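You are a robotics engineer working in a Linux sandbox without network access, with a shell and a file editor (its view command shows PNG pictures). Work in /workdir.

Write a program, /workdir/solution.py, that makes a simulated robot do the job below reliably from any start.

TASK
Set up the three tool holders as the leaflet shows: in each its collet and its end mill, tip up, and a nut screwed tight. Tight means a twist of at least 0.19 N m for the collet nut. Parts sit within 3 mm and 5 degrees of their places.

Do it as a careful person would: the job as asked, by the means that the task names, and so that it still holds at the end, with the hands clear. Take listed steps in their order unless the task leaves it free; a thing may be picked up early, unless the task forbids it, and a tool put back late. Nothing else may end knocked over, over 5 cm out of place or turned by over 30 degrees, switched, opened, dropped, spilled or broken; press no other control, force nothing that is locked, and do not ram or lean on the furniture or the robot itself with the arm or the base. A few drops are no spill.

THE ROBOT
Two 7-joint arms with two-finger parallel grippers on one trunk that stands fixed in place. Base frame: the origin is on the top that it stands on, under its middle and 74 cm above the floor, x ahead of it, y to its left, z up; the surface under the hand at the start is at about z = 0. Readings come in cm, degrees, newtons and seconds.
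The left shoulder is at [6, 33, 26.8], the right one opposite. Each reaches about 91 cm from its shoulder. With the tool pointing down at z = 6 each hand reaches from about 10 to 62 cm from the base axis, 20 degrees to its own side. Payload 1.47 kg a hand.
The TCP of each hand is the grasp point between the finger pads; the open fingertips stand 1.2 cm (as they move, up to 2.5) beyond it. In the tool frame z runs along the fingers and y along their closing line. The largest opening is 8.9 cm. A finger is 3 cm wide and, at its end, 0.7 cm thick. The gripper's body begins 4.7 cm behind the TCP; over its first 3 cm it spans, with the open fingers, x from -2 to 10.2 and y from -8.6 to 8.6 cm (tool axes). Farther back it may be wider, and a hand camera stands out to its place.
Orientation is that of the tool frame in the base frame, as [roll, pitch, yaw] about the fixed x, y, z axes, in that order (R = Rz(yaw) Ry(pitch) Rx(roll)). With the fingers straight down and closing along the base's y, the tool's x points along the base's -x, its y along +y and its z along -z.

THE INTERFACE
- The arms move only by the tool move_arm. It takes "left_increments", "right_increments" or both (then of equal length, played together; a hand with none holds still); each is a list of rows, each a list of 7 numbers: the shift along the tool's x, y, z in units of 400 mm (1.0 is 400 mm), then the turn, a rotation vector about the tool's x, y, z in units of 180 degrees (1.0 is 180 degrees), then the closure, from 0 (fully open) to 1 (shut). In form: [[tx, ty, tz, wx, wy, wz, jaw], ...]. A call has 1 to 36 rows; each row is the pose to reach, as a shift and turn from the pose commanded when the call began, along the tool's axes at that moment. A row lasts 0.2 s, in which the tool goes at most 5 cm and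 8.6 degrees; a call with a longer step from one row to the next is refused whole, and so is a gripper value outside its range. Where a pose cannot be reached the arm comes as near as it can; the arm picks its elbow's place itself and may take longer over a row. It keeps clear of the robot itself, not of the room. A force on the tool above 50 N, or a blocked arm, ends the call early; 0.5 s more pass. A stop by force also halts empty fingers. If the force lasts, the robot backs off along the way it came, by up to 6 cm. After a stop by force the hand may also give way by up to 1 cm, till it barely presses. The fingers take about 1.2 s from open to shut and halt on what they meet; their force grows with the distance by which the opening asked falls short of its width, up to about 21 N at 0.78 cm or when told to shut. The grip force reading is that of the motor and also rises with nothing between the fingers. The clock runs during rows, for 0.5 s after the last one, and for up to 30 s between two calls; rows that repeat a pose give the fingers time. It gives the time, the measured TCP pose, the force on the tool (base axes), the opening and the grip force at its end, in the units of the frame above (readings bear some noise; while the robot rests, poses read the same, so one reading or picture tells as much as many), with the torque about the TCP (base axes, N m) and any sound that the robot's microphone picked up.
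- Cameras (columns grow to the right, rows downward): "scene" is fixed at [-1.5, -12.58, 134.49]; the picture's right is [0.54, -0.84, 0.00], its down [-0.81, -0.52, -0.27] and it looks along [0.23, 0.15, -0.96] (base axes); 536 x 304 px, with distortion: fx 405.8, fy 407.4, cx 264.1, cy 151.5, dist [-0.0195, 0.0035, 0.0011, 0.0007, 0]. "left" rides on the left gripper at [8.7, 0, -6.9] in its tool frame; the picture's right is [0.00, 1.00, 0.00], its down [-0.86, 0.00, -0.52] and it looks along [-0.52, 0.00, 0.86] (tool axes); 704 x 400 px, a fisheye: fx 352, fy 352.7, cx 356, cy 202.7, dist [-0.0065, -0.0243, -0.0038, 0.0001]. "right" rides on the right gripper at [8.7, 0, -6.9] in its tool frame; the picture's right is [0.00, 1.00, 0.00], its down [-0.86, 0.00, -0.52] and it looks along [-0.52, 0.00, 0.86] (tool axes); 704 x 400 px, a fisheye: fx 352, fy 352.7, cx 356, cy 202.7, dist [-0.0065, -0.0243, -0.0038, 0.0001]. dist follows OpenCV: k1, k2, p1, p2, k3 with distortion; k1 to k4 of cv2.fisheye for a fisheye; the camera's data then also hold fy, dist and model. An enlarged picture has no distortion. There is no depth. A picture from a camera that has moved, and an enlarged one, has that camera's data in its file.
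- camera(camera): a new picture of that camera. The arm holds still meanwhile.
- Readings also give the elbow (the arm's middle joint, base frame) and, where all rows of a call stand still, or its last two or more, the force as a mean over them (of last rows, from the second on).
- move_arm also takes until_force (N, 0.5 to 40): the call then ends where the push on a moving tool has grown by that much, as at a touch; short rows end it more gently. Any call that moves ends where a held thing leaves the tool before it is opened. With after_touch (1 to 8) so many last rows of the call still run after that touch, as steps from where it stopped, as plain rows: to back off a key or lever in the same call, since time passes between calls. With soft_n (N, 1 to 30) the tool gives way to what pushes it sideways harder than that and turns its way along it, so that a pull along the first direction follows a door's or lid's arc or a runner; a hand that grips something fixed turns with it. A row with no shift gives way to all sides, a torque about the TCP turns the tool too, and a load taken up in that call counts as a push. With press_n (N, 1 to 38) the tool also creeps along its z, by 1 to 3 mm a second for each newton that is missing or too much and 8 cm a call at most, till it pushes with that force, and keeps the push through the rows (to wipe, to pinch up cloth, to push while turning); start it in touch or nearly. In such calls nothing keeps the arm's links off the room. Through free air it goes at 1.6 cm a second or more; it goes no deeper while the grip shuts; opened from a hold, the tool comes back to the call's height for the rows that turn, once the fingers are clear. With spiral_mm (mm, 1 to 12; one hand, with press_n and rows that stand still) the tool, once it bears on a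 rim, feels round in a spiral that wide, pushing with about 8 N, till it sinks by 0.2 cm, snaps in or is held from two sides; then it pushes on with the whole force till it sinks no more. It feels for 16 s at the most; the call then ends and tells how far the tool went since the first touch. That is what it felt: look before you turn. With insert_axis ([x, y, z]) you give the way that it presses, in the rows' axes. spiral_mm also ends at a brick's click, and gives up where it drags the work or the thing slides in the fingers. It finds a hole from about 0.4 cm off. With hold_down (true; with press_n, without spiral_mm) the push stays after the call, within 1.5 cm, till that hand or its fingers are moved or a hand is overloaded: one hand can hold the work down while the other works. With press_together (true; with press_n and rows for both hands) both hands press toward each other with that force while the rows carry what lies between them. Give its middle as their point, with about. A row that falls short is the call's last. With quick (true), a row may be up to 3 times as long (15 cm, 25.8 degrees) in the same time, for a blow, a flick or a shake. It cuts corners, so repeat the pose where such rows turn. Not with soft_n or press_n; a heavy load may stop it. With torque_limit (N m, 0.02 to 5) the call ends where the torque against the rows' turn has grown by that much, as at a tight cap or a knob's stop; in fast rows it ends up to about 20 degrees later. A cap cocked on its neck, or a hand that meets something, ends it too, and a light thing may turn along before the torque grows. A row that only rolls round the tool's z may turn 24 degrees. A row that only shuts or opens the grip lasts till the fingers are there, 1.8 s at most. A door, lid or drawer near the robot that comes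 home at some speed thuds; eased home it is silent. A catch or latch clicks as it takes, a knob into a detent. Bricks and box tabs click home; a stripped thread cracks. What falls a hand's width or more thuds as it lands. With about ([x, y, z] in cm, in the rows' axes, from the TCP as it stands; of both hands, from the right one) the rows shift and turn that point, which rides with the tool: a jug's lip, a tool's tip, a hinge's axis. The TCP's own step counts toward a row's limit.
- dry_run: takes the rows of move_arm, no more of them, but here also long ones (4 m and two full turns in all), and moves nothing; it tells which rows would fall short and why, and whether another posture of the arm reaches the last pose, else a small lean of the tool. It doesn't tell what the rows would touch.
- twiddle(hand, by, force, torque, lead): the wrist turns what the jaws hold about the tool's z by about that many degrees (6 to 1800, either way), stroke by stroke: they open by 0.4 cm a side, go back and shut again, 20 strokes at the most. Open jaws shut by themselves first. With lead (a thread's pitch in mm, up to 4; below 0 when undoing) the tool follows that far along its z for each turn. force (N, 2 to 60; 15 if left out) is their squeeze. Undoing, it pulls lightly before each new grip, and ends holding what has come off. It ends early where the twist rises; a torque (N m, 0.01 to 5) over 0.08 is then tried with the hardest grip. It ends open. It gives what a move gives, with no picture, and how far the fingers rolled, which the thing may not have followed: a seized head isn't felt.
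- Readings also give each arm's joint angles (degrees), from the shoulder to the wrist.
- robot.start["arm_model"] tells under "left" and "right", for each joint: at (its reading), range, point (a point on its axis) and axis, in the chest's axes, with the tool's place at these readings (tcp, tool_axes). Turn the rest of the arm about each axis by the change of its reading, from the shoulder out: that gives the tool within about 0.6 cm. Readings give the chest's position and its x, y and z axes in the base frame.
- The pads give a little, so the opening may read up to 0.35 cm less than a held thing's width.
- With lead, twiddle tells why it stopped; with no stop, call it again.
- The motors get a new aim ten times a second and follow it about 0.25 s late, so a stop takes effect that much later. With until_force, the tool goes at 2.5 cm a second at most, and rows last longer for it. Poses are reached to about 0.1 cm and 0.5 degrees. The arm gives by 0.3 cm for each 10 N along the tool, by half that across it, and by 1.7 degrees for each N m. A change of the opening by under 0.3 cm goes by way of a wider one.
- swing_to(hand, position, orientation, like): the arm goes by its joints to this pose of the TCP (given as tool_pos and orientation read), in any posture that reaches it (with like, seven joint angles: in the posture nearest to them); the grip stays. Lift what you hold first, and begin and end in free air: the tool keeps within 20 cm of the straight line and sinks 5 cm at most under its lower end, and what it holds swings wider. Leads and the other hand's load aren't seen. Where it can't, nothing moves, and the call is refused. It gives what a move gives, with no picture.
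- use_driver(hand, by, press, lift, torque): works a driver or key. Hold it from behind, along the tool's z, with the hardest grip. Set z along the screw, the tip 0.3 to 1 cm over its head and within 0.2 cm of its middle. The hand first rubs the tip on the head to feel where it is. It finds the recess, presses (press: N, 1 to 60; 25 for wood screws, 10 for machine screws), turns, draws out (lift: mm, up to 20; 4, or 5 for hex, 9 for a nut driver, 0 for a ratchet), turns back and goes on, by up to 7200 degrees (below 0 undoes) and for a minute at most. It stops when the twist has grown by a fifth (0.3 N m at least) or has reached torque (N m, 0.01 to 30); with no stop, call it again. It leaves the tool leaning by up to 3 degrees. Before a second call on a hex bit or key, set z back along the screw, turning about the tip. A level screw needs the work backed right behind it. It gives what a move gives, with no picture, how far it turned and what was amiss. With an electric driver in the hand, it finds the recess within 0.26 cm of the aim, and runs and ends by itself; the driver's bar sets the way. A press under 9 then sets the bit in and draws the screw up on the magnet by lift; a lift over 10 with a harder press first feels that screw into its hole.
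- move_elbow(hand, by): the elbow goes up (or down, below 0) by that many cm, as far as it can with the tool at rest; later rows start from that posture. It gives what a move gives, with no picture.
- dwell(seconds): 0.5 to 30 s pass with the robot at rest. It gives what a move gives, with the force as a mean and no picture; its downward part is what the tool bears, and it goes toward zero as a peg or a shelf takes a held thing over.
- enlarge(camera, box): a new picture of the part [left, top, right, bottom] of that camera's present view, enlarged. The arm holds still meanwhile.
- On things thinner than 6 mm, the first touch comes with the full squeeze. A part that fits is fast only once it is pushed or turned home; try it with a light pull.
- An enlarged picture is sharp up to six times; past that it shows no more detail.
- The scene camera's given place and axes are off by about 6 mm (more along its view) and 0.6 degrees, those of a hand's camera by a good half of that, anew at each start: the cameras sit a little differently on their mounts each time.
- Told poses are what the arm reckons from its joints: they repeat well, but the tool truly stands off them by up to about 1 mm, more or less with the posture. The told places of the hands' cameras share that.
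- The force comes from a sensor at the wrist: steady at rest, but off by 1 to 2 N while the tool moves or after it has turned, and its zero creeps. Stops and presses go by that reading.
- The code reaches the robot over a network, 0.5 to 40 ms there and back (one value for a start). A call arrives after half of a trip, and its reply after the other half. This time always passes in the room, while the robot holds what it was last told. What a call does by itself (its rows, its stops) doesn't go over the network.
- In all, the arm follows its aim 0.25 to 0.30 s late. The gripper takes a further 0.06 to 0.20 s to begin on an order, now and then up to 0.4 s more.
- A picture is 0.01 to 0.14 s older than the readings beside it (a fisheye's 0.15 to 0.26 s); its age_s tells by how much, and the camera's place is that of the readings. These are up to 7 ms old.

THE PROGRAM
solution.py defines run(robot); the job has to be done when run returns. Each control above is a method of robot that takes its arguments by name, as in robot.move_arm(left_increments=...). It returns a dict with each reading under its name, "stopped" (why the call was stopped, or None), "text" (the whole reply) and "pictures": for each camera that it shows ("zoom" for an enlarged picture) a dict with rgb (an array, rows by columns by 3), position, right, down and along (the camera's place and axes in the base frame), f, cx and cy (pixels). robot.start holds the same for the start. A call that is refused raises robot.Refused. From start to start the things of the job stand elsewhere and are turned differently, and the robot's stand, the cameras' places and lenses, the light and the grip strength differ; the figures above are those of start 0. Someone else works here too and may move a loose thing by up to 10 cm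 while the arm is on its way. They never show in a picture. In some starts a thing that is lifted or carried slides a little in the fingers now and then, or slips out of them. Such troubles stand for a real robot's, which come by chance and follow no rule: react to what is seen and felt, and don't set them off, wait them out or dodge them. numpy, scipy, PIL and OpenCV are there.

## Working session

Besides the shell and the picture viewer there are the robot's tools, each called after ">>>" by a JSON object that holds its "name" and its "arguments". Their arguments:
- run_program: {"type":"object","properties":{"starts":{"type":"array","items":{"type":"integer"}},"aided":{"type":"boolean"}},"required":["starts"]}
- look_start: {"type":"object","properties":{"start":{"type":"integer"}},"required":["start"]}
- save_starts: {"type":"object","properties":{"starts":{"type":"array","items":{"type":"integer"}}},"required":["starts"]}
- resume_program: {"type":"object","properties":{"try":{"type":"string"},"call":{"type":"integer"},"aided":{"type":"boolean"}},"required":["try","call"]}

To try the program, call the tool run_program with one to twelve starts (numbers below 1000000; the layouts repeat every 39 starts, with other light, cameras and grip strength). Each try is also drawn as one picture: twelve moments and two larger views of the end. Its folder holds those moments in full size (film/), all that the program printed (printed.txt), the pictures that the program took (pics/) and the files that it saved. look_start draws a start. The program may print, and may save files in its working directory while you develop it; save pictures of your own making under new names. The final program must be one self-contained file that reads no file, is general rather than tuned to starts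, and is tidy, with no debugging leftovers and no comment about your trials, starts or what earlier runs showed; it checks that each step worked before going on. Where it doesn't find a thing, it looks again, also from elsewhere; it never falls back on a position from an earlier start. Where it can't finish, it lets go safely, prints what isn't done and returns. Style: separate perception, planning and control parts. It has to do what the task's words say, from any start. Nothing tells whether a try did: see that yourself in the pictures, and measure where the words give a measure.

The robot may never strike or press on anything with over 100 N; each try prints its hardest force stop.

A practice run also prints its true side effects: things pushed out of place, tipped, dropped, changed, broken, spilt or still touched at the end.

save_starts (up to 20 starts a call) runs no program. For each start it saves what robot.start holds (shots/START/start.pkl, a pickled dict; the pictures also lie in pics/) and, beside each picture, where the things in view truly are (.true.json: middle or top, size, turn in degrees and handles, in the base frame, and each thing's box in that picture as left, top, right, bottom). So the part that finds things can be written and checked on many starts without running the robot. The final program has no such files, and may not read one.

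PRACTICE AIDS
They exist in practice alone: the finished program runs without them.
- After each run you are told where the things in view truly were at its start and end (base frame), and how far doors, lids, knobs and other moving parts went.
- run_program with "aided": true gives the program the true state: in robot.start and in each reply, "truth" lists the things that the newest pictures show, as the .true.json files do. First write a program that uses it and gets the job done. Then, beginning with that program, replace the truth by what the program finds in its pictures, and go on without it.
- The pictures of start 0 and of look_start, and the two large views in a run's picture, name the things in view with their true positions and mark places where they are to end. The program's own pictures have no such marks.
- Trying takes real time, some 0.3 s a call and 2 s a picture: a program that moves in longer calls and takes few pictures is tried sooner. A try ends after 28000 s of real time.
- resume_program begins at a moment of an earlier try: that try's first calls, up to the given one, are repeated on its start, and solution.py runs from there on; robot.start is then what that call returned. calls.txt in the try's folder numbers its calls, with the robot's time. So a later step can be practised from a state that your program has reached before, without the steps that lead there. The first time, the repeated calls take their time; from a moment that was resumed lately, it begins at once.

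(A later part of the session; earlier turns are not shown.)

```bash
cd /workdir && cat src/e_scene.py src/f_arm.py
```

```text
# ======================================================================================
# Perception: the bench as a whole
# ======================================================================================

CELL = 0.25
PLAN = np.stack(np.meshgrid(np.arange(-4, 72, CELL), np.arange(-62, 62, CELL), [0.0]), -1)[:, :, 0]


def disc(diameter):
    return cv2.getStructuringElement(cv2.MORPH_ELLIPSE, (int(diameter / CELL) | 1,) * 2)


def find_rectangle(views, z, half, surface, against, taken=None):
    """The level rectangle of this size that shows the surface, as a pose, and its score (1 at the best)."""
    labels = np.array([view.surfaces_at(PLAN + z * UP) for view in views])
    pro, contra = (labels == surface).sum(0), np.isin(labels, against).sum(0)
    shown = (pro / np.maximum(pro + contra, 1)).astype(np.float32)
    if taken is not None:
        shown[taken.outside(PLAN) < 0.5] = 0
    evidence = np.dstack([shown - (contra / np.maximum(pro + contra, 1)).astype(np.float32), shown])
    side, middle = int(math.hypot(*PLAN.shape[:2])), np.array(PLAN.shape[1::-1]) / 2
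    size = tuple(int(2 * h / CELL) | 1 for h in half)

    def best_at(yaw):
        warp = cv2.getRotationMatrix2D(tuple(middle), yaw, 1.0)
        warp[:, 2] += side / 2 - middle
        turned = cv2.warpAffine(evidence, warp, (side, side))
        inside = cv2.boxFilter(turned, -1, size, normalize=False)
        around = cv2.boxFilter(turned[..., 1], -1, (size[0] + 12, size[1] + 12), normalize=False) - inside[..., 1]
        _, score, _, at = cv2.minMaxLoc(cv2.GaussianBlur(inside[..., 0] - around, (0, 0), 2))
        place = PLAN[0, 0, :2] + CELL * (cv2.invertAffineTransform(warp) @ [*at, 1])
        return score / (size[0] * size[1]), yaw, Pose.level([*place, z], yaw)

    _, rough, _ = max((best_at(yaw) for yaw in range(0, 180, 6)), key=lambda found: found[0])
    score, _, pose = max((best_at(rough + by) for by in np.arange(-4, 4.1, 1)), key=lambda found: found[0])
    return pose, score


def right_way_round(views, pose, marks):
    """The pose or its half turn: the one that has something other than plain surface at the marks."""
    def marked(way):
        labels = np.concatenate([view.surfaces_at(way.apply(marks)) for view in views])
        return (labels == OTHER).sum() / max((labels != UNSEEN).sum(), 1)
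    return max((pose, Pose.level(pose.p, pose.yaw + 180)), key=marked)


def find_block(views):
    """The setting block's top, or None."""
    pose, score = find_rectangle(views, BLOCK_TOP, BLOCK_HALF, TEAL, [WOOD, BLUE])
    marks = np.concatenate([site + circle(2.0, 1.0, 12) for site in HOLDER_SITES])
    return right_way_round(views, pose, marks) if score > 0.3 else None


def block_from_holders(holders, rough):
    """The block's pose that puts its sites on the holders."""
    places = np.array([holder.p for holder in holders])
    sites = HOLDER_SITES[[np.linalg.norm(rough.apply(HOLDER_SITES) - place, axis=1).argmin() for place in places]]
    a, b = (np.dot(points - points.mean(0), [1, 1j, 0]) for points in (sites, places))
    turned = Pose.level(np.zeros(3), math.degrees(np.angle(np.vdot(a, b))))
    return turned.shifted(np.r_[(places.mean(0) - turned.apply(sites.mean(0)))[:2], BLOCK_TOP])


def find_boards(views):
    """The collet board and the end mill board; None for one that is not seen."""
    halves, boards, taken = [COLLET_BOARD_HALF, MILL_BOARD_HALF], [None, None], None
    for _ in halves:
        found = {k: find_rectangle(views, BOARD_TOP, half, BLUE, [WOOD], taken)
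                 for k, half in enumerate(halves) if boards[k] is None}
        k = max(found, key=lambda k: found[k][1])
        pose, score = found[k]
        if score > 0.5:
            boards[k] = right_way_round(views, pose, np.linspace(BOARD_LABEL, BOARD_LABEL[::-1], 9)[1:-1])
            taken = Solid(pose.p, BOARD_TOP, halves[k], yaw=pose.yaw)
    return boards


class Bench:
    """What is known of the things on the bench, and of what is in each holder."""

    def __init__(self, bases):
        self.bases = bases
        self.block = self.collet_board = self.mill_board = None
        self.holders, self.fitted = {}, {size: [] for size in SIZES}
        self.parts, self.backdrop = [], Backdrop()
        self.bare = np.zeros(PLAN.shape[:2], bool)

    def footprints(self):
        """The block and the boards."""
        things = (self.block, BLOCK_HALF), (self.collet_board, COLLET_BOARD_HALF), (self.mill_board, MILL_BOARD_HALF)
        return [Solid(pose.p, pose.p[2], half, yaw=pose.yaw) for pose, half in things if pose]

    def floor(self, point):
        return max([0.0] + [solid.top for solid in self.footprints() if solid.outside(point) < 0])

    def stack(self, size):
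        """A holder and what it holds, as (shape, pose)."""
        holder = self.holders[size]
        return [(HOLDER, holder)] + [(kind.shape, holder.shifted(kind.seat * UP)) for kind in self.fitted[size]]

    def in_front(self, but=None):
        """What may hide something else, as (body, pose)."""
        bodies = [(BLOCK, self.block)] + [(part.shape, part.pose) for part in self.parts if part is not but]
        return bodies + [body for size in self.holders for body in self.stack(size)]

    def solids(self, but=None):
        """Everything on the bench, except one part or the top of one holder."""
        solids = self.footprints() + [Solid(base, 1.4, radius=6.4) for base in self.bases]
        if self.block:
            screws = self.block.apply([0, -BLOCK_HALF[1], 0])
            solids.append(Solid(screws, BLOCK_TOP - 1.5, (10.5, CLAMP_SCREWS_OUT), yaw=self.block.yaw))
        if self.collet_board:
            solids += [Solid(self.collet_board.apply(at), top, radius=radius) for at, radius, top in PEGS]
        if self.mill_board:
            solids += [Solid(self.mill_board.apply(at), 3.45, radius=MILL_SIZES[size][0] + 0.5)
                       for size, at in SOCKET_SITES.items()]
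        for size, holder in self.holders.items():
            solids.append(Solid(holder.p, BLOCK_TOP + 1.8, radius=HOLDER.radius))
            if size != but:
                solids.append(Solid(holder.p, BLOCK_TOP + HOLDER.height, radius=2.1))
                solids += [Solid(holder.p, pose.p[2] + shape.height, radius=shape.radius)
                           for shape, pose in self.stack(size)[1:]]
        for part in self.parts:
            if part is not but:
                shape, axis = part.kind.shape, part.pose.axis
                solids.append(Solid(part.middle, part.pose.p[2] + shape.span(axis)[1],
                                    (math.hypot(axis[0], axis[1]) * shape.height * 0.35, 0.0), shape.radius, bearing(axis)))
        return solids

    def note_bare(self, view):
        wood = (view.surfaces_at(PLAN) == WOOD).astype(np.uint8)
        self.bare |= cv2.morphologyEx(wood, cv2.MORPH_OPEN, disc(1.3)) > 0

    def find_backdrop(self):
        """Takes whatever is large, far out and not bare bench for the backdrop."""
        taken = ~self.bare & (PLAN[..., 0] > 30)
        for solid in self.footprints():
            taken &= solid.outside(PLAN) > 1.5
        taken = cv2.morphologyEx(taken.astype(np.uint8), cv2.MORPH_OPEN, disc(7)) > 0
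        taken[:, -1] = True
        front, y = PLAN[0, taken.argmax(1), 0], PLAN[:, 0, 1]
        front = (front + 2.5 * np.maximum(np.abs(y[:, None] - y) - 2.0, 0)).min(1)
        self.backdrop = Backdrop(y, front)

    def explained(self, wide):
        """The pixels that show holders, known parts or the boards' labels."""
        bodies = [(part.shape, part.pose) for part in self.parts] + [body for size in self.holders for body in self.stack(size)]
        hulls = [outline(wide, shape, pose) for shape, pose in bodies]
        hulls += [wide.project(holder.apply(circle(3.8, 0, 24))) for holder in self.holders.values()]
        hulls += [wide.project(board.apply(BOARD_LABEL)) for board in (self.collet_board, self.mill_board) if board]
        mask = np.zeros(wide.rgb.shape[:2], np.uint8)
        for hull in hulls:
            cv2.fillConvexPoly(mask, np.round(hull).astype(np.int32), 1)
        return cv2.dilate(mask, np.ones((7, 7), np.uint8))

    def spots(self, wide):
        """Places where something small and unexplained lies, as (how sure, point, floor), the surest first."""
        level = PLAN + 2 * UP
        labels, known = wide.surfaces_at(level), wide.colours(wide.project(level), self.explained(wide))
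        large = cv2.morphologyEx(((labels >= OTHER) & (known == 0)).astype(np.uint8), cv2.MORPH_OPEN, disc(7.5))
        strange = (labels == OTHER) & (known == 0) & (cv2.dilate(large, disc(0.6)) == 0)
        strange = cv2.morphologyEx(strange.astype(np.uint8), cv2.MORPH_OPEN, disc(0.6))
        sure = cv2.GaussianBlur(strange.astype(np.float32), (0, 0), 1.1 / CELL)
        spots = []
        for row, column in np.argwhere((sure > 0.15) & (sure == cv2.dilate(sure, disc(4.5)))):
            point = level[row, column]
            raised = point + (wide.camera.p - point) * (BLOCK_TOP - 1) / (wide.camera.p[2] - 2)
            point = raised if self.floor(raised) == BLOCK_TOP else point
            if point[0] > 4 and self.backdrop.distance(point) > 1.3:
                spots.append((float(sure[row, column]), point, self.floor(point)))
        return sorted(spots, key=lambda spot: -spot[0])


# ======================================================================================
# Planning: the arms and what they must keep clear of
# ======================================================================================

def hand_points(width):
    """Points on the outside of the gripper and its camera, in the tool frame."""
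    tip, half, points = fingertip(width), width / 2, []
    for side in (-1, 1):
        points += [(x, side * (half + y), tip - z)
                   for x in (-1.6, -0.5, 0.5, 1.6) for y in (0, 0.7) for z in (0, 1.3, 2.6, 4)]
        points += [(x, side * (half + 1.35), tip - z) for x in (-0.9, 0.9) for z in (0.7, 2, 3.3)]
        points += [(x, side * (half + y), tip - z) for x in (-1.3, 0, 1.3) for y, z in ((2.1, 4.2), (3.4, 5.4))]
        points += [(0, side * min(8.6, half + 5), z) for z in (-4.5, -6.5)]
        points += [(x * k, side * y, z) for x, z in ((2.3, -4.7), (3.0, -8), (3.5, -11), (3.8, -15))
                   for k, y in ((-1, 1.7), (-0.9, 5), (0, 5.3), (0.9, 5), (1, 1.7))]
        points += [(x, side * 1.4, z) for x, z in ((9.0, -6.0), (10, -7.3), (10.9, -8.6), (7.1, -7.2), (8.9, -9.9),
                                                   (5.3, -9.6))]
        points += [(x, side * 2.0, z) for x, z in ((-5.8, -7.4), (-3.8, -7.4), (-5.8, -12))]
    return np.array(points)


def segment_distance(points, a, b):
    """Distance from points (n, m, 3) to the segments a-b, each (3) or (n, 3)."""
    a, along = np.atleast_2d(a)[:, None], np.atleast_2d(b - a)[:, None]
    share = np.clip(((points - a) * along).sum(-1) / (along ** 2).sum(-1), 0, 1)
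    return np.linalg.norm(points - a - share[..., None] * along, axis=-1)


MAST = [(np.array([5.5, 0, 9.5]), np.array([-8.0, 0, 9.5]), 3.2),
        (np.array([-1.0, 0, 0]), np.array([-1.0, 0, 4.0]), 5.0),
        (np.array([-1.5, 0, 11.0]), np.array([-16.5, 0, 74.0]), 3.0)]
SHELF_FRONT, SHELF_UNDERSIDE = 27.0, 66.0


class Room:
    """Everything that one arm must keep clear of, other than the bench top."""

    def __init__(self, solids, backdrop, capsules):
        self.solids, self.backdrop, self.capsules = list(solids), backdrop, list(capsules) + MAST

    def distance(self, points):
        """Distance from points (n, m, 3) to the nearest obstacle; far ones are left out."""
        nearest = np.maximum(SHELF_FRONT - points[..., 0], SHELF_UNDERSIDE - points[..., 2])
        nearest = np.minimum(nearest, self.backdrop.distance(points))
        low, high = points.min((0, 1)), points.max((0, 1))
        for solid in self.solids:
            reach = math.hypot(*solid.half) + solid.radius + 8.0
            if low[2] < solid.top + 8 and ((low - reach < solid.centre) & (solid.centre < high + reach))[:2].all():
                nearest = np.minimum(nearest, solid.distance(points))
        for a, b, radius in self.capsules:
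            if ((low - radius - 8 < np.maximum(a, b)) & (np.minimum(a, b) < high + radius + 8)).all():
                nearest = np.minimum(nearest, segment_distance(points, a, b) - radius)
        return nearest

    def clearance(self, p, R, points):
        """Least clearance of tool-frame points at each pose. The bench top is well known, so it counts less."""
        placed = points @ R.transpose(0, 2, 1) + p[:, None]
        return np.minimum(self.distance(placed), 4 * placed[..., 2]).min(1)


class Arm:
    """Kinematics and bulk of one arm; joint angles come in radians, as rows of arrays (n, 7)."""

    EASY = np.radians([0, -10, 0, 130, 0, 70, 0])

    def __init__(self, start, side):
        model = start["arm_model"][side]
        chest = Pose(np.array(start["chest position"], float), np.array(start["chest axes"], float).T)
        self.zero, self.limits = np.radians(model["at"]), np.radians(model["range"])
        self.points, self.axes = chest.apply(model["point"]), unit(np.array(model["axis"]) @ chest.R.T)
        self.tool = chest * Pose(np.array(model["tcp"]), rotation(np.array(model["tool_axes"]).T))
        self.shoulder = self.points[0]

    def forward(self, q):
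        """Tool positions and rotations, and each joint's point and axis."""
        q = np.atleast_2d(q)
        R, t, points, axes = np.broadcast_to(np.eye(3), (len(q), 3, 3)), np.zeros((len(q), 3)), [], []
        for i in range(7):
            points.append(R @ self.points[i] + t)
            axes.append(R @ self.axes[i])
            cross, angle = np.cross(np.eye(3), self.axes[i]), (q[:, i] - self.zero[i])[:, None, None]
            R = R @ (np.eye(3) + np.sin(angle) * cross + (1 - np.cos(angle)) * (cross @ cross))
            t = points[-1] - R @ self.points[i]
        return R @ self.tool.p + t, R @ self.tool.R, np.stack(points, 1), np.stack(axes, 1)

    def pose(self, q):
        p, R, _, _ = self.forward(q)
        return Pose(p[0], R[0])

    def solve(self, p, R, q, steps, keep_in_range=False):
        """Least-motion steps from q toward tool poses, as the robot takes them. Returns q and what is missing."""
        q = np.array(np.atleast_2d(q))
        for _ in range(steps):
            now, turned, points, axes = self.forward(q)
            miss = np.c_[(p - now) / 30, Rotation.from_matrix(R @ turned.transpose(0, 2, 1)).as_rotvec()]
            slopes = np.concatenate([np.cross(axes, now[:, None] - points) / 30, axes], 2)
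            normal = slopes.transpose(0, 2, 1) @ slopes + 1e-4 * np.eye(6)
            change = (slopes @ np.linalg.solve(normal, miss[..., None]))[..., 0]
            q += change * np.minimum(1, 0.4 / (np.abs(change).max(1, keepdims=True) + 1e-9))
            if keep_in_range:
                q[:, 6] = (q[:, 6] + math.pi) % (2 * math.pi) - math.pi
                q = np.clip(q, *self.limits.T)
        return q, 30 * np.linalg.norm(miss, axis=1)

    def postures(self, p, R):
        """Postures that reach the tool poses, with the elbow swung various ways; and the pose that each is for."""
        wrist = p - 25 * R[..., 2] - self.shoulder
        facing = np.sign(self.axes[0, 2]) * np.arctan2(wrist[:, 1], wrist[:, 0])
        swivels = np.radians([0, 35, -35, 70, -70])
        which = np.repeat(np.arange(len(p)), len(swivels))
        q = np.tile(self.EASY, (len(which), 1))
        q[:, 2] = -np.tile(swivels, len(p))
        q[:, 0], q[:, 1] = facing[which] - q[:, 2], q[:, 1] - np.abs(q[:, 2]) / 4
        _, turned, _, axes = self.forward(q)
        left = (R[which] @ turned.transpose(0, 2, 1))
        q[:, 6] = (Rotation.from_matrix(left).as_rotvec() * axes[:, 6]).sum(1)
        q, miss = self.solve(p[which], R[which], q, 18, keep_in_range=True)
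        return q[miss < 0.03], which[miss < 0.03]

    def slack(self, q):
        """Degrees left to the nearest joint limit."""
        return np.degrees(np.minimum(q - self.limits[:, 0], self.limits[:, 1] - q).min(-1))

    def strain(self, q):
        """How awkward each posture is."""
        return ((q - self.EASY) ** 2 * [0.1, 0.2, 0.4, 0.1, 0.4, 0.2, 0.03]).sum(-1) + 4 / (np.abs(self.slack(q)) + 1)

    def capsules(self, q):
        """Column, shoulder, upper arm, forearm, wrist, knuckle and hand, as (one end, other end, radius)."""
        p, R, points, axes = self.forward(q)
        foot, knuckle = points[:, 0] * [1, 1, 0], p - 24.7 * R[..., 2]
        return [(foot, points[:, 0], 5.3), (points[:, 1] - 6 * axes[:, 1], points[:, 1] + 6 * axes[:, 1], 5.0),
                (points[:, 1], points[:, 3], 6.5), (points[:, 3], points[:, 4], 6.0),
                (points[:, 5] - 4 * axes[:, 5], points[:, 5] + 4 * axes[:, 5], 4.8),
                (knuckle, p - 15 * R[..., 2], 4.3), (p - 15 * R[..., 2], p - 4 * R[..., 2], 10.5)]

    def clearance(self, q, room, tool_points):
        """Least clearance of the links from the room, and of the hand and wrist from the arm's own root."""
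        p, R, _, _ = self.forward(q)
        capsules, least = self.capsules(q), np.full(len(p), np.inf)
        hand = tool_points @ R.transpose(0, 2, 1) + p[:, None]
        bodies = [(a[:, None] + (b - a)[:, None] * np.linspace(0, 1, count)[:, None], radius)
                  for (a, b, radius), count in zip(capsules[2:6], (5, 7, 3, 4))]
        for points, radius in bodies:
            least = np.minimum(least, np.minimum(room.distance(points), points[..., 2]).min(1) - radius)
        for points, radius in bodies[2:] + [(hand, 0.0)]:
            for a, b, thickness in capsules[:3]:
                least = np.minimum(least, segment_distance(points, a, b).min(1) - thickness - radius)
        return least


class Pathfinder:
    """Finds postures and ways for one arm in a room, with the hand and its load given as tool-frame points."""

    def __init__(self, arm, room, bulk):
        self.arm, self.room, self.bulk = arm, room, bulk

    def clearance(self, q):
        p, R, _, _ = self.arm.forward(q)
        return np.minimum(self.room.clearance(p, R, self.bulk), self.arm.clearance(q, self.room, self.bulk))

    def posture(self, poses):
        """The easiest clear posture for any of the poses, which come in order of preference; or None."""
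        q, which = self.arm.postures(*stacked(poses))
        if not len(q):
            return None
        clearance = self.clearance(q)
        cost = self.arm.strain(q) + 0.05 * which + 1 / np.clip(clearance, 0.1, 4)
        cost[(clearance < 0.8) | (self.arm.slack(q) < 3)] = np.inf
        return q[cost.argmin()] if np.isfinite(cost.min()) else None

    def is_clear(self, a, b, margins):
        """Whether the joints can go straight from a to b. Near its ends the way may be as tight as they are."""
        share = np.linspace(0, 1, int(np.degrees(np.abs(b - a).max()) / 3) + 4)
        q = a + share[:, None] * (b - a)
        p = self.arm.forward(q)[0]
        needed = np.minimum(2.0, np.minimum(margins[0] + 0.1 * np.linalg.norm(p - p[0], axis=1),
                                            margins[1] + 0.1 * np.linalg.norm(p - p[-1], axis=1)) - 0.4)
        sag = min(p[0, 2], p[-1, 2]) - p[:, 2].min()
        stray = segment_distance(p[None], p[0], p[-1] + 1e-6).max()
        return sag < 3.5 and stray < 15 and bool((self.clearance(q) > needed).all())

    def route(self, start, goal):
        """Postures to swing through, one after the other, from start to goal; or None."""
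        margins = self.clearance(np.array([start, goal]))
        if self.is_clear(start, goal, margins):
            return [goal]
        chance = np.random.default_rng(0)
        share = chance.uniform(-0.1, 1.1, (500, 1)) + chance.normal(0, 0.25, (500, 7))
        stops = start + share * (goal - start) + chance.normal(0, 0.25, (500, 7)) * chance.uniform(0, 1.5, (500, 1))
        stops = stops[self.arm.slack(stops) > 5]
        stops = stops[self.clearance(stops) > 2.0]
        stops = stops[np.argsort(np.linalg.norm(stops - start, axis=1) + np.linalg.norm(stops - goal, axis=1))][:60]
        first, last = [], []
        for stop in stops:
            out, home = self.is_clear(start, stop, (margins[0], 9)), self.is_clear(stop, goal, (9, margins[1]))
            if out and home:
                return [stop, goal]
            first += [stop] * out
            last += [stop] * home
        for a, b in itertools.product(first[:8], last[:8]):
            if self.is_clear(a, b, (9, 9)):
                return [a, b, goal]
        return None
```

```bash
cd /workdir && cat src/g_plan.py src/h_hand.py; for f in lib.py simbench.py t12.py exp3.py t11.py; do echo "#### $f"; cat tmp/$f; done; cat tmp/o1.txt tmp/o2.txt
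```

```text
# ======================================================================================
# Planning: how to hold a part, and how to come at a place with it
# ======================================================================================

TILTS = (0, 10, -10, 20, -20, 30, -30, 45, -45, 60, -60, 75, -75, -90)
FREE_LENGTHS = {"collet": (2.2, 1.7), "end mill": (4.7, 3.4), "nut": (0.75, 0.4)}


@dataclass(frozen=True)
class Grip:
    """A way to hold a part: its pose in the tool frame, and the opening for coming and going."""
    held: Pose
    opening: float
    cost: float


@dataclass(frozen=True)
class Visit:
    """The tool's pose at a place of work, and the posture from which it comes straight down to it."""
    work: Pose
    q: np.ndarray
    cost: float


def free_length(kind, held):
    """How far a held part's foot stands out beyond the fingers."""
    tip = fingertip(2 * kind.shape.radius)
    return held.inverse().apply([[x, 0, z] for x in (-1.6, 1.6) for z in (tip, tip - 4)])[:, 2].min()


def grips(kind, tilts, free_lengths):
    """The sound ways to hold a part with the tool tilted about its closing line, the best first."""
    width, found = 2 * kind.shape.radius, []
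    tip, barrel = fingertip(width), np.arange(*kind.barrel, 0.05)[:, None] * UP
    for tilt, (rank, free) in itertools.product(tilts, enumerate(free_lengths)):
        R, lean = pointing_down(0, tilt), math.sin(math.radians(tilt))
        for aside in (0.0, 0.6, -0.6) if abs(tilt) < 25 else np.sign(tilt) * np.array([-0.8, -0.4, 0.0, 0.3, 0.7, 1.1]):
            held = Pose(np.array([aside, 0, free + 1.6 * abs(lean)]) - tip * R[:, 2], R).inverse()
            x, _, z = held.apply(barrel).T
            inside = np.minimum(1.5 - np.abs(x), np.minimum(tip - z, z - tip + 3.5))
            touch = 0.05 * (inside > 0.05).sum()
            if touch >= 0.75 and inside.max() > 0.3:
                cost = abs(tilt) / 20 + 0.7 * rank + max(0.0, 1.3 - touch) + max(0.0, 0.8 - inside.max()) \
                    + 0.5 * abs(aside) * (abs(tilt) < 25)
                found += [Grip(held, width + 1.6, cost), Grip(held, width + 0.8, cost + 0.8)]
    return sorted(found, key=lambda grip: grip.cost)


def load_points(kind, held):
    """Points on the outside of the hand and of the part that it holds."""
    shape = kind.shape
    part = np.concatenate([circle(shape.radius, z, 8) for z in np.linspace(0, shape.height, 4)])
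    return np.concatenate([hand_points(2 * shape.radius), held.apply(part)])


def plan_visit(arm, room, kind, grip, place, rise, in_front=(), tried=(), roll=0):
    """The best way to bring the hand down on a part that is, or is to be, at the place; or None.

    The tool rises from there by the two lengths in rise, the needed and the wanted one. It keeps away from the
    tool poses that were tried, and has room to roll by that many degrees each way.
    """
    frame = Pose.along(place.p, place.axis)
    tools = [frame * Pose.level(np.zeros(3), spin) * grip.held.inverse() for spin in range(0, 360, 15)]
    p, R = stacked(tools)
    bulk = np.concatenate([hand_points(grip.opening), hand_points(2 * kind.shape.radius)])
    room_left = room.clearance(p, R, bulk)
    usable = np.flatnonzero((room_left > 0.3) & (np.abs(R[:, 2, 1]) < 0.35) & (R[:, 2, 2] < 0.1))
    if not len(usable):
        return None
    cost = 0.5 / np.clip(room_left, 0.1, 2.5) + 2 * np.abs(R[:, 2, 1]) + (1 + R[:, 2, 2])
    for k in usable:
        eye, rim = (tools[k] * CAMERA_MOUNT).p + LOOK_HEIGHT * UP, place.apply(circle(kind.shape.radius, 1.5, 8))
        cost[k] += 2 * sum(body.hides(at.inverse().apply(rim), at.inverse().apply(eye)).mean() for body, at in in_front)
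        cost[k] += 3 * sum(np.linalg.norm(tools[k].change_to(other)[3:]) < 0.5 for other in tried)
        if roll:
            rolled = room_left[(k + np.arange(-roll // 15, roll // 15 + 1)) % len(tools)].min()
            cost[k] += 0.5 / np.clip(rolled, 0.05, 2.5)
    q, which = arm.postures(p[usable], R[usable])
    which = usable[which]
    cost, best = cost[which] + 2 * np.maximum(0, np.abs(q[:, 6]) - math.radians(170 - roll)) * (roll > 0), None
    worst = np.zeros(len(q))
    for height in np.linspace(0, rise[1], math.ceil(rise[1] / 2.5) + 1):
        if not len(q):
            break
        q, miss = arm.solve(p[which] + height * UP, R[which], q, 3)
        clearance = arm.clearance(q, room, bulk)
        sound = (miss < 0.05) & (arm.slack(q) > 2.5) & (clearance > 0.4)
        if height:
            sound &= room.clearance(p[which] + height * UP, R[which], bulk) > 0.3
        worst = np.maximum(worst, arm.strain(q) + 1 / np.clip(clearance, 0.1, 4))
        q, which, cost, worst = q[sound], which[sound], cost[sound], worst[sound]
        if len(q) and height >= rise[0]:
            total = cost + worst + 0.08 * (rise[1] - height)
            if best is None or total.min() < best.cost:
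                best = Visit(tools[which[total.argmin()]], q[total.argmin()], float(total.min()))
    return best


def plan_transfer(options, plan_pick, plan_put):
    """Of the grips, the one with which a part is best picked up and put down, with both visits; or None."""
    best, least = None, np.inf
    for grip in options:
        if grip.cost + 1.6 > least:
            break
        pick = plan_pick(grip)
        put = pick and grip.cost + pick.cost + 0.8 < least and plan_put(grip)
        if put and grip.cost + pick.cost + put.cost < least:
            best, least = (grip, pick, put), grip.cost + pick.cost + put.cost
    return best, least


def free_places(bench, room, shoulder, near):
    """Places on bare bench with room all round, where a hand can come straight down; the nearest first."""
    bare = cv2.erode(bench.bare.astype(np.uint8), disc(6)) > 0
    points = PLAN[::6, ::6][bare[::6, ::6]]
    reach = np.linalg.norm((points - shoulder)[:, :2], axis=1)
    points = points[(reach > 22) & (reach < 52) & (points[:, 0] > 10)]
    if len(points):
        space = np.minimum(room.distance(points[None])[0] - 1, room.distance(points[None] + 8 * UP)[0] - 4)
        cost = np.linalg.norm(points - near, axis=1) / 10 + 6 / np.clip(space, 0.1, 6)
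        points = points[np.argsort(cost)][space[np.argsort(cost)] > 2.5]
    places = []
    for point in points:
        if len(places) < 3 and all(np.linalg.norm(point - other) > 6 for other in places):
            places.append(point)
    return places


LOOK_HEIGHT = 6.0


# ======================================================================================
# Control: one hand
# ======================================================================================

class Trouble(Exception):
    """A step did not work out; the text says what was seen or felt."""


class Hand:
    """Moves one arm, works its fingers and takes pictures with its camera."""

    def __init__(self, robot, side):
        self.robot, self.side = robot, side
        self.arm = Arm(robot.start, side)
        self.lens = Lens(robot.start["pictures"][side])
        self.mount_error = np.zeros(6)
        self.closure = 1 - robot.start[side + "_gripper_width"] / FULL_OPENING
        self.at_rest = True
        self._read(robot.start)

    def _read(self, reply):
        def reading(name):
            return np.array(reply[f"{self.side}_{name}"], float)
        self.pose = Pose(reading("tool_pos"), Rotation.from_euler("xyz", reading("orientation"), True).as_matrix())
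        self.q = np.radians(reading("joint angles"))
        self.width, self.force = float(reading("gripper_width")), reading("force")
        self.stopped = reply.get("stopped")
        if not self.stopped and "out of reach" in reply.get("text", ""):
            self.stopped = "the pose is out of reach"

    def _play(self, rows, **guards):
        rows = [[*map(float, row), min(1.0, max(0.0, self.closure))] for row in rows]
        self._read(self.robot.move_arm(**{self.side + "_increments": rows}, **guards))

    def slide(self, target, step=3.5, rest=0, **guards):
        """Goes straight to the pose by step cm a row. Returns why it stopped short, or None."""
        while True:
            start, change = self.pose, self.pose.change_to(target)
            needed = max(1, math.ceil(np.linalg.norm(change[:3]) / step), math.ceil(np.linalg.norm(change[3:]) / 0.13))
            count = min(needed, 36 - rest)
            shares = [k / needed for k in range(1, count + 1)] + [count / needed] * rest
            self._play([share * np.r_[change[:3] / 40, change[3:] / math.pi] for share in shares], **guards)
            self.at_rest = rest >= 3 and not self.stopped
            if self.stopped:
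                return self.stopped
            self.pose = start.nudged(change * shares[-1])
            if count == needed:
                return None

    def swing(self, q):
        """Goes by the joints to this posture. Returns why it did not get there, or None."""
        goal = self.arm.pose(q)
        try:
            self._read(self.robot.swing_to(hand=self.side, position=goal.p.tolist(), like=np.degrees(q).tolist(),
                                           orientation=Rotation.from_matrix(goal.R).as_euler("xyz", True).tolist()))
        except self.robot.Refused as refusal:
            return str(refusal)
        self.at_rest = False
        return self.stopped

    def set_opening(self, width):
        self.closure, pose = 1 - width / FULL_OPENING, self.pose
        self._play([np.zeros(6)])
        self.pose = pose

    def settle(self):
        """Pictures lag behind the readings, so the arm rests before one is taken."""
        if not self.at_rest:
            self._read(self.robot.dwell(seconds=0.6))
            self.at_rest = True

    def _view(self, picture):
        view = View(picture, self.mount_error, self.width)
        self.pose = view.tool
        return view

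    def look(self):
        self.settle()
        return self._view(self.robot.camera(camera=self.side)["pictures"][self.side])

    def zoom(self, point, radius):
        """An enlarged picture of what lies within radius of the point."""
        self.settle()
        local = (self.pose * CAMERA_MOUNT).nudged(self.mount_error).inverse().apply(point)
        half = np.clip(self.lens.f[0] * math.asin(min(0.9, radius / np.linalg.norm(local))), 30, self.lens.size[1] / 2)
        middle = np.clip(self.lens.pixels(local), half, self.lens.size - half)
        box = [int(round(v)) for v in np.r_[middle - half, middle + half]]
        return self._view(self.robot.enlarge(camera=self.side, box=box)["pictures"]["zoom"])
#### lib.py
import glob,sys,pickle,os
_src=''.join(open(f).read() for f in sorted(glob.glob('/workdir/src/*.py')))
open('/workdir/tmp/_all.py','w').write(_src)
exec(compile(_src,'/workdir/tmp/_all.py','exec'))
sys.path.insert(0,'/workdir/tmp')
from cam import load,start
from mont import mont
def draw(view,items,flip=True):
    im=np.ascontiguousarray(view.rgb[:,:,::-1].clip(0,255).astype(np.uint8))
    for shape,pose in items:
        l,px,n=edge_samples(view,view.camera,shape,pose,0.12,[i for i in items if i[0] is not shape])
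        if not len(l): continue
        o=edge_offsets(view,px,n,2)
        for p,k in zip(px,o): cv2.circle(im,(int(p[0]*16),int(p[1]*16)),20,(0,255,0) if abs(k)<1.2 else (0,0,255),-1,cv2.LINE_AA,4)
    return cv2.rotate(im,cv2.ROTATE_180) if flip else im
def grid(r,step):
    g=np.arange(-r,r+1e-6,step); return np.array([[x,y,0] for x in g for y in g])
from truth import truth
def vload(f,he=np.zeros(6)):
    p=load(f); v=View(p,he,p.get('width',p.get('read',{}).get('x'))); v.extra=p.get('extra'); v.name=f; return v
def wides(d): return [vload(f[:-4]) for f in sorted(glob.glob(d+'/w_*.pkl'))]
np.set_printoptions(suppress=True,precision=2,linewidth=200)
#### simbench.py
def true_bench(s):
    T=truth(s); N={t['name']:t for t in T}
    B=Bench([np.array([6,33.,0]),np.array([6,-33.,0])]); b=N['setting block']
    B.block=Pose.level([*b['centre'][:2],7.4],b['yaw'])*Pose(np.array([0,.55,0]))
    B.holders={k:Pose(B.block.apply(p)) for k,p in zip(('large','small','medium'),HOLDER_SITES)}
    for n,a in(('collet board','collet_board'),('end mill board','mill_board')):
        if n in N: setattr(B,a,Pose.level([*N[n]['centre'][:2],.8],N[n]['yaw']+90))
    if 'leaflet' in N:
        l=N['leaflet']; a=heading(l['yaw']+90); c=np.array(l['centre'])-a*9.65; y=np.arange(-62,62.)
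        f=c[0]-(y-c[1])*a[1]/a[0]; f=np.where(abs(y-c[1])<23,f,c[0]-1); B.backdrop=Backdrop(y,f)
    else: B.backdrop=Backdrop((-80,80),(52,52))
    for t in T:
        n=t['name']; k=NUT if n=='collet nut' else COLLETS.get(n[:-7]) if n.endswith('collet') else MILLS.get(n[:-9]) if n.endswith('end mill') else None
        if k:
            c=np.array(t['centre']); tl=math.radians(t['tilt']); d=heading(t['yaw']-90)
            if 3<t['tilt']<60 and B.collet_board: 
                loc=B.collet_board.inverse().apply(c); e=np.abs(loc[:2])-COLLET_BOARD_HALF; i=e.argmax(); d=B.collet_board.R[:,i]*np.sign(loc[i])
            ax=d*math.sin(tl)+UP*math.cos(tl); p=Pose.along(c-ax*k.shape.height/2,ax)
            lo=p.p[2]+k.shape.span(ax)[0]
            if lo<.15: p=p.shifted(-lo*UP)
            B.parts.append(Part(k,p,1,k.sort=='end mill'))
    return B
#### t12.py
exec(open('/workdir/tmp/lib.py').read()); exec(open('/workdir/tmp/simbench.py').read())
import time
st=start(0); A={k:Arm(st,k) for k in('left','right')}
for s in map(int,sys.argv[1:]):
    B=true_bench(s); t0=time.time(); out=[]
    for part in sorted(B.parts,key=lambda p:['collet','end mill','nut'].index(p.kind.sort)):
        k=part.kind; size=k.size or [z for z in SIZES if NUT not in B.fitted[z]][0]
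        arm=A['right' if k.sort=='end mill' else 'left']
        pr=Room(B.solids(part),B.backdrop,[]); B.parts.remove(part); qr=Room(B.solids(size),B.backdrop,[])
        top=max(p.p[2]+sh.height for z in SIZES for sh,p in B.stack(z))+2
        H=B.holders[size]
        def pick(g): return plan_visit(arm,pr,k,g,part.pose,(7,top-part.pose.p[2]),[(BLOCK,B.block)])
        def put(g):
            z=max(k.seat,k.mouth-free_length(k,g.held)+.25); tp=max(p.p[2]+sh.height for sh,p in B.stack(size))
            return plan_visit(arm,qr,k,g,H.shifted(z*UP),(tp+1.5-7.4-z,top+.5-7.4-z))
        best,c=plan_transfer(grips(k,TILTS if k.sort=='end mill' else TILTS[:7],FREE_LENGTHS[k.sort]),pick,put); tag=''
        if best is None:
            tag='RELOC'; places=free_places(B,pr,arm.shoulder,part.middle)
            best,c=plan_transfer(grips(k,TILTS,(1.0,.5)),pick,lambda g:next(filter(None,(plan_visit(arm,pr,k,g,Pose(p),(7,top)) for p in places)),None)) if 0 else plan_transfer(grips(k,TILTS,(1.0,.5)),pick,lambda g:plan_visit(arm,pr,k,g,Pose(np.array([33.,52,0])),(7,top)))
        B.fitted[size].append(k)
        if best is None: out.append(f'{k.name} NONE {part.middle}')
        elif c>4.2 or tag: g,a,b=best; out.append(f"{k.name[:8]} r{np.linalg.norm((part.middle-arm.shoulder)[:2]):.0f} t{part.pose.tilt:.0f} {tag} gt{math.degrees(math.asin(-g.held.axis[0])):.0f} fr{free_length(k,g.held):.1f} c{g.cost:.1f}+{a.cost:.1f}+{b.cost:.1f}")
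    print(s,'%.0fs'%(time.time()-t0),' | '.join(out),flush=True)
#### exp3.py


import pickle, time
def keep(view_pic,name,hand,extra=None):
    cv2.imwrite(name+'.png',view_pic['rgb'][:,:,::-1]); pickle.dump({**{k:v for k,v in view_pic.items() if k!='rgb'},'width':hand.width,'q':hand.q,'extra':extra},open(name+'.pkl','wb'))
class RecHand(Hand):
    def _view(self,picture):
        self.pic=picture; return super()._view(picture)
def other_caps(h): return [(a[0],b[0],r) for a,b,r in h.arm.capsules(h.q)]
def run(robot):
    np.set_printoptions(suppress=True,precision=1,linewidth=200)
    H={s:RecHand(robot,s) for s in ('left','right')}
    T={}
    def note(rep):
        for t in rep.get('truth',[]): T[t['name'],tuple(t.get('centre',()))]=t
    note(robot.start)
    def goto(h,poses):
        o=H['right' if h.side=='left' else 'left']
        pf=Pathfinder(h.arm,Room([Solid(np.array([35.,0,0]),17.,(20,60))],Backdrop(),other_caps(o)),hand_points(8.8))
        t=time.time(); q=pf.posture(poses)
        if q is None: print('no posture',poses[0].p); return False
        r=pf.route(h.q,q)
        if r is None: print('no route',np.degrees(h.q),np.degrees(q)); return False
        for k in r:
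            q0=h.q; t0=robot.dwell(seconds=.5)['time_s'] if 0 else 0; why=h.swing(k)
            if why or np.degrees(np.abs(h.q-k).max())>4: print(h.side,'swing',why,np.degrees(q0),np.degrees(k),np.degrees(h.q))
        if len(r)>1: print('vias',len(r))
        return True
    def gaze(x,y,yaw,z=38.,pitch=-10):
        R=pointing_down(yaw,pitch); return Pose(np.array([x,y,z])-R@CAMERA_MOUNT.p,R)
    L,Rr=H['left'],H['right']
    goto(Rr,[gaze(32,-30,-90)])
    seen={}
    def survey(h,tag):
        h.settle(); rep=robot.camera(camera=h.side); note(rep); v=h._view(rep['pictures'][h.side]); keep(h.pic,f'w_{tag}',h)
        for k,t in list(T.items()):
            if 'centre' in t and ('collet' in t['name'] or 'mill' in t['name']) and 'board' not in t['name']:
                c=np.array(t['centre']); d=c-v.camera.p
                if v.shows(c[None],30)[0] and np.hypot(*d[:2])<24 and seen.get(k,0)<2:
                    seen[k]=seen.get(k,0)+1; h.zoom(c+np.r_[np.random.uniform(-.7,.7,2),0],5 if 'mill' not in t['name'] else 6); keep(h.pic,f'z_{tag}_{list(T).index(k)}',h,t)
    for i,y in enumerate((-8,6,20,34)):
        if goto(L,[gaze(30,y,90)]): survey(L,f'L{i}')
    for i,y in enumerate((4,-10,-24)):
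        if goto(Rr,[gaze(30,y,-90)]): survey(Rr,f'R{i}')
    pickle.dump(list(T.values()),open('truth.pkl','wb'))
#### t11.py
exec(open('/workdir/tmp/lib.py').read())
import time
ims=[]
for s in (9,34,38,14):
    W=wides(f'runs/011_start{s}'); T={t['name']:t for t in truth(s)}
    t0=time.time(); B=Bench([np.array([6,33.,0]),np.array([6,-33.,0])])
    B.block=find_block([W[0],W[4]]); print(s,B.block.apply([0,-.55,0]),B.block.yaw,T['setting block']['centre'],T['setting block']['yaw'],find_rectangle([W[0],W[4]], BLOCK_TOP, BLOCK_HALF, TEAL, [WOOD, BLUE])[1])
    B.collet_board,B.mill_board=find_boards(W)
    for b,n in ((B.collet_board,'collet board'),(B.mill_board,'end mill board')): print('  ',b.p,b.yaw,T[n]['centre'],T[n]['yaw'])
    for w in W: B.note_bare(w)
    B.find_backdrop(); print(time.time()-t0)
    im=np.dstack([B.bare*90]*3).astype(np.uint8)
    px=lambda p:(int((p[0]+4)/CELL),int((p[1]+62)/CELL))
    for y,f in zip(B.backdrop.y,B.backdrop.front): cv2.circle(im,px((f,y)),1,(0,0,255))
    for so in B.footprints(): im[abs(so.outside(PLAN))<.2]=(255,100,0)
    P=[t['centre'] for t in truth(s) if 'centre' in t and t['name'].endswith(('collet','nut','mill'))]
    for p in P: cv2.circle(im,px(p),9,(0,255,0))
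    for w in W:
        sp=B.spots(w); print('   ',w.name[-2:],' '.join('%.2f%s'%(k,'*' if min(np.linalg.norm((p-c)[:2]) for c in P)<2.4 else '') for k,p,f in sp))
        for k,p,f in sp: cv2.circle(im,px(p),2,(0,255,255) if k>.4 else (255,0,255),-1)
    ims.append(im[::-1])
mont(ims,4,'tmp/a.png',1.3)
0 5s nut r15 t0  gt30 fr0.4 c2.6+1.1+0.8
2 6s nut r15 t10  gt30 fr0.4 c2.6+1.4+0.9
4 5s nut r17 t10  gt30 fr0.4 c2.6+1.3+0.9
6 4s nut r15 t11  gt30 fr0.4 c2.6+1.6+0.8
8 6s nut r14 t0  gt30 fr0.4 c2.6+1.1+1.0
10 7s nut r18 t0  gt30 fr0.4 c2.6+1.1+0.8 | nut r14 t0  gt30 fr0.4 c2.6+1.1+0.8
12 5s medium collet NONE [49.2 23.6  1.5] | nut r14 t0  gt30 fr0.4 c2.6+1.1+0.8
14 5s nut r17 t0  gt20 fr0.4 c2.4+1.2+0.8
16 4s nut r12 t0  gt30 fr0.4 c2.6+1.2+0.8
18 8s small co r10 t0  gt30 fr2.2 c1.8+1.7+0.9 | nut r14 t11  gt30 fr0.4 c2.6+2.6+0.7
20 4s large co r30 t90  gt30 fr1.7 c2.6+2.7+0.8 | nut r13 t0  gt30 fr0.4 c2.6+1.1+0.8
22 7s nut r13 t11  gt20 fr0.4 c2.4+1.9+0.7 | nut r10 t12 RELOC gt45 fr0.5 c3.4+1.5+1.0
24 5s nut r11 t0  gt30 fr0.4 c2.6+1.3+0.8
26 8s nut r13 t12  gt30 fr0.4 c2.6+1.8+0.8
28 6s nut r18 t11  gt30 fr0.4 c2.6+1.2+0.8
30 10s nut r13 t0  gt30 fr0.4 c2.6+1.2+0.9
32 6s nut r20 t0  gt10 fr0.4 c1.6+2.3+0.7
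34 8s medium c r22 t90  gt30 fr1.7 c2.6+2.9+0.9 | large co r28 t90 RELOC gt45 fr1.0 c2.4+2.2+1.0
36 6s nut r19 t0  gt10 fr0.4 c1.6+2.0+0.6
38 7s small co r22 t90  gt30 fr1.7 c2.6+4.0+0.8 | medium c r38 t46 RELOC gt45 fr1.0 c2.4+1.6+1.0 | nut r12 t0  gt30 fr0.4 c2.6+1.2+0.9
1 6s nut r18 t11  gt30 fr0.4 c2.9+2.8+0.8
3 4s nut r14 t0  gt30 fr0.4 c2.6+1.1+0.8
5 3s 
7 5s nut r19 t0  gt30 fr0.4 c2.6+1.3+0.9
9 4s large co r32 t90  gt30 fr1.7 c2.6+3.2+0.8
11 3s 
13 9s medium c r46 t90 RELOC gt-60 fr1.0 c3.0+2.9+1.7 | nut r19 t14  gt30 fr0.4 c2.6+1.5+0.9
15 5s nut r16 t11  gt30 fr0.4 c2.6+1.4+0.8
17 3s 
19 7s medium collet NONE [38.1  8.1  1.5] | nut r13 t0  gt30 fr0.4 c2.6+1.1+0.9
21 5s nut r15 t0  gt30 fr0.4 c2.6+1.0+0.9
23 6s nut r14 t10  gt30 fr0.4 c2.6+1.5+0.9
25 4s 
27 7s small co r10 t0  gt30 fr2.2 c1.8+1.6+0.8
29 5s 
31 5s 
33 5s nut r12 t12  gt30 fr0.4 c2.9+2.8+0.8
35 9s nut r17 t0  gt20 fr0.4 c2.4+1.1+0.7
37 6s nut r18 t16  gt30 fr0.4 c2.6+1.9+0.8
```

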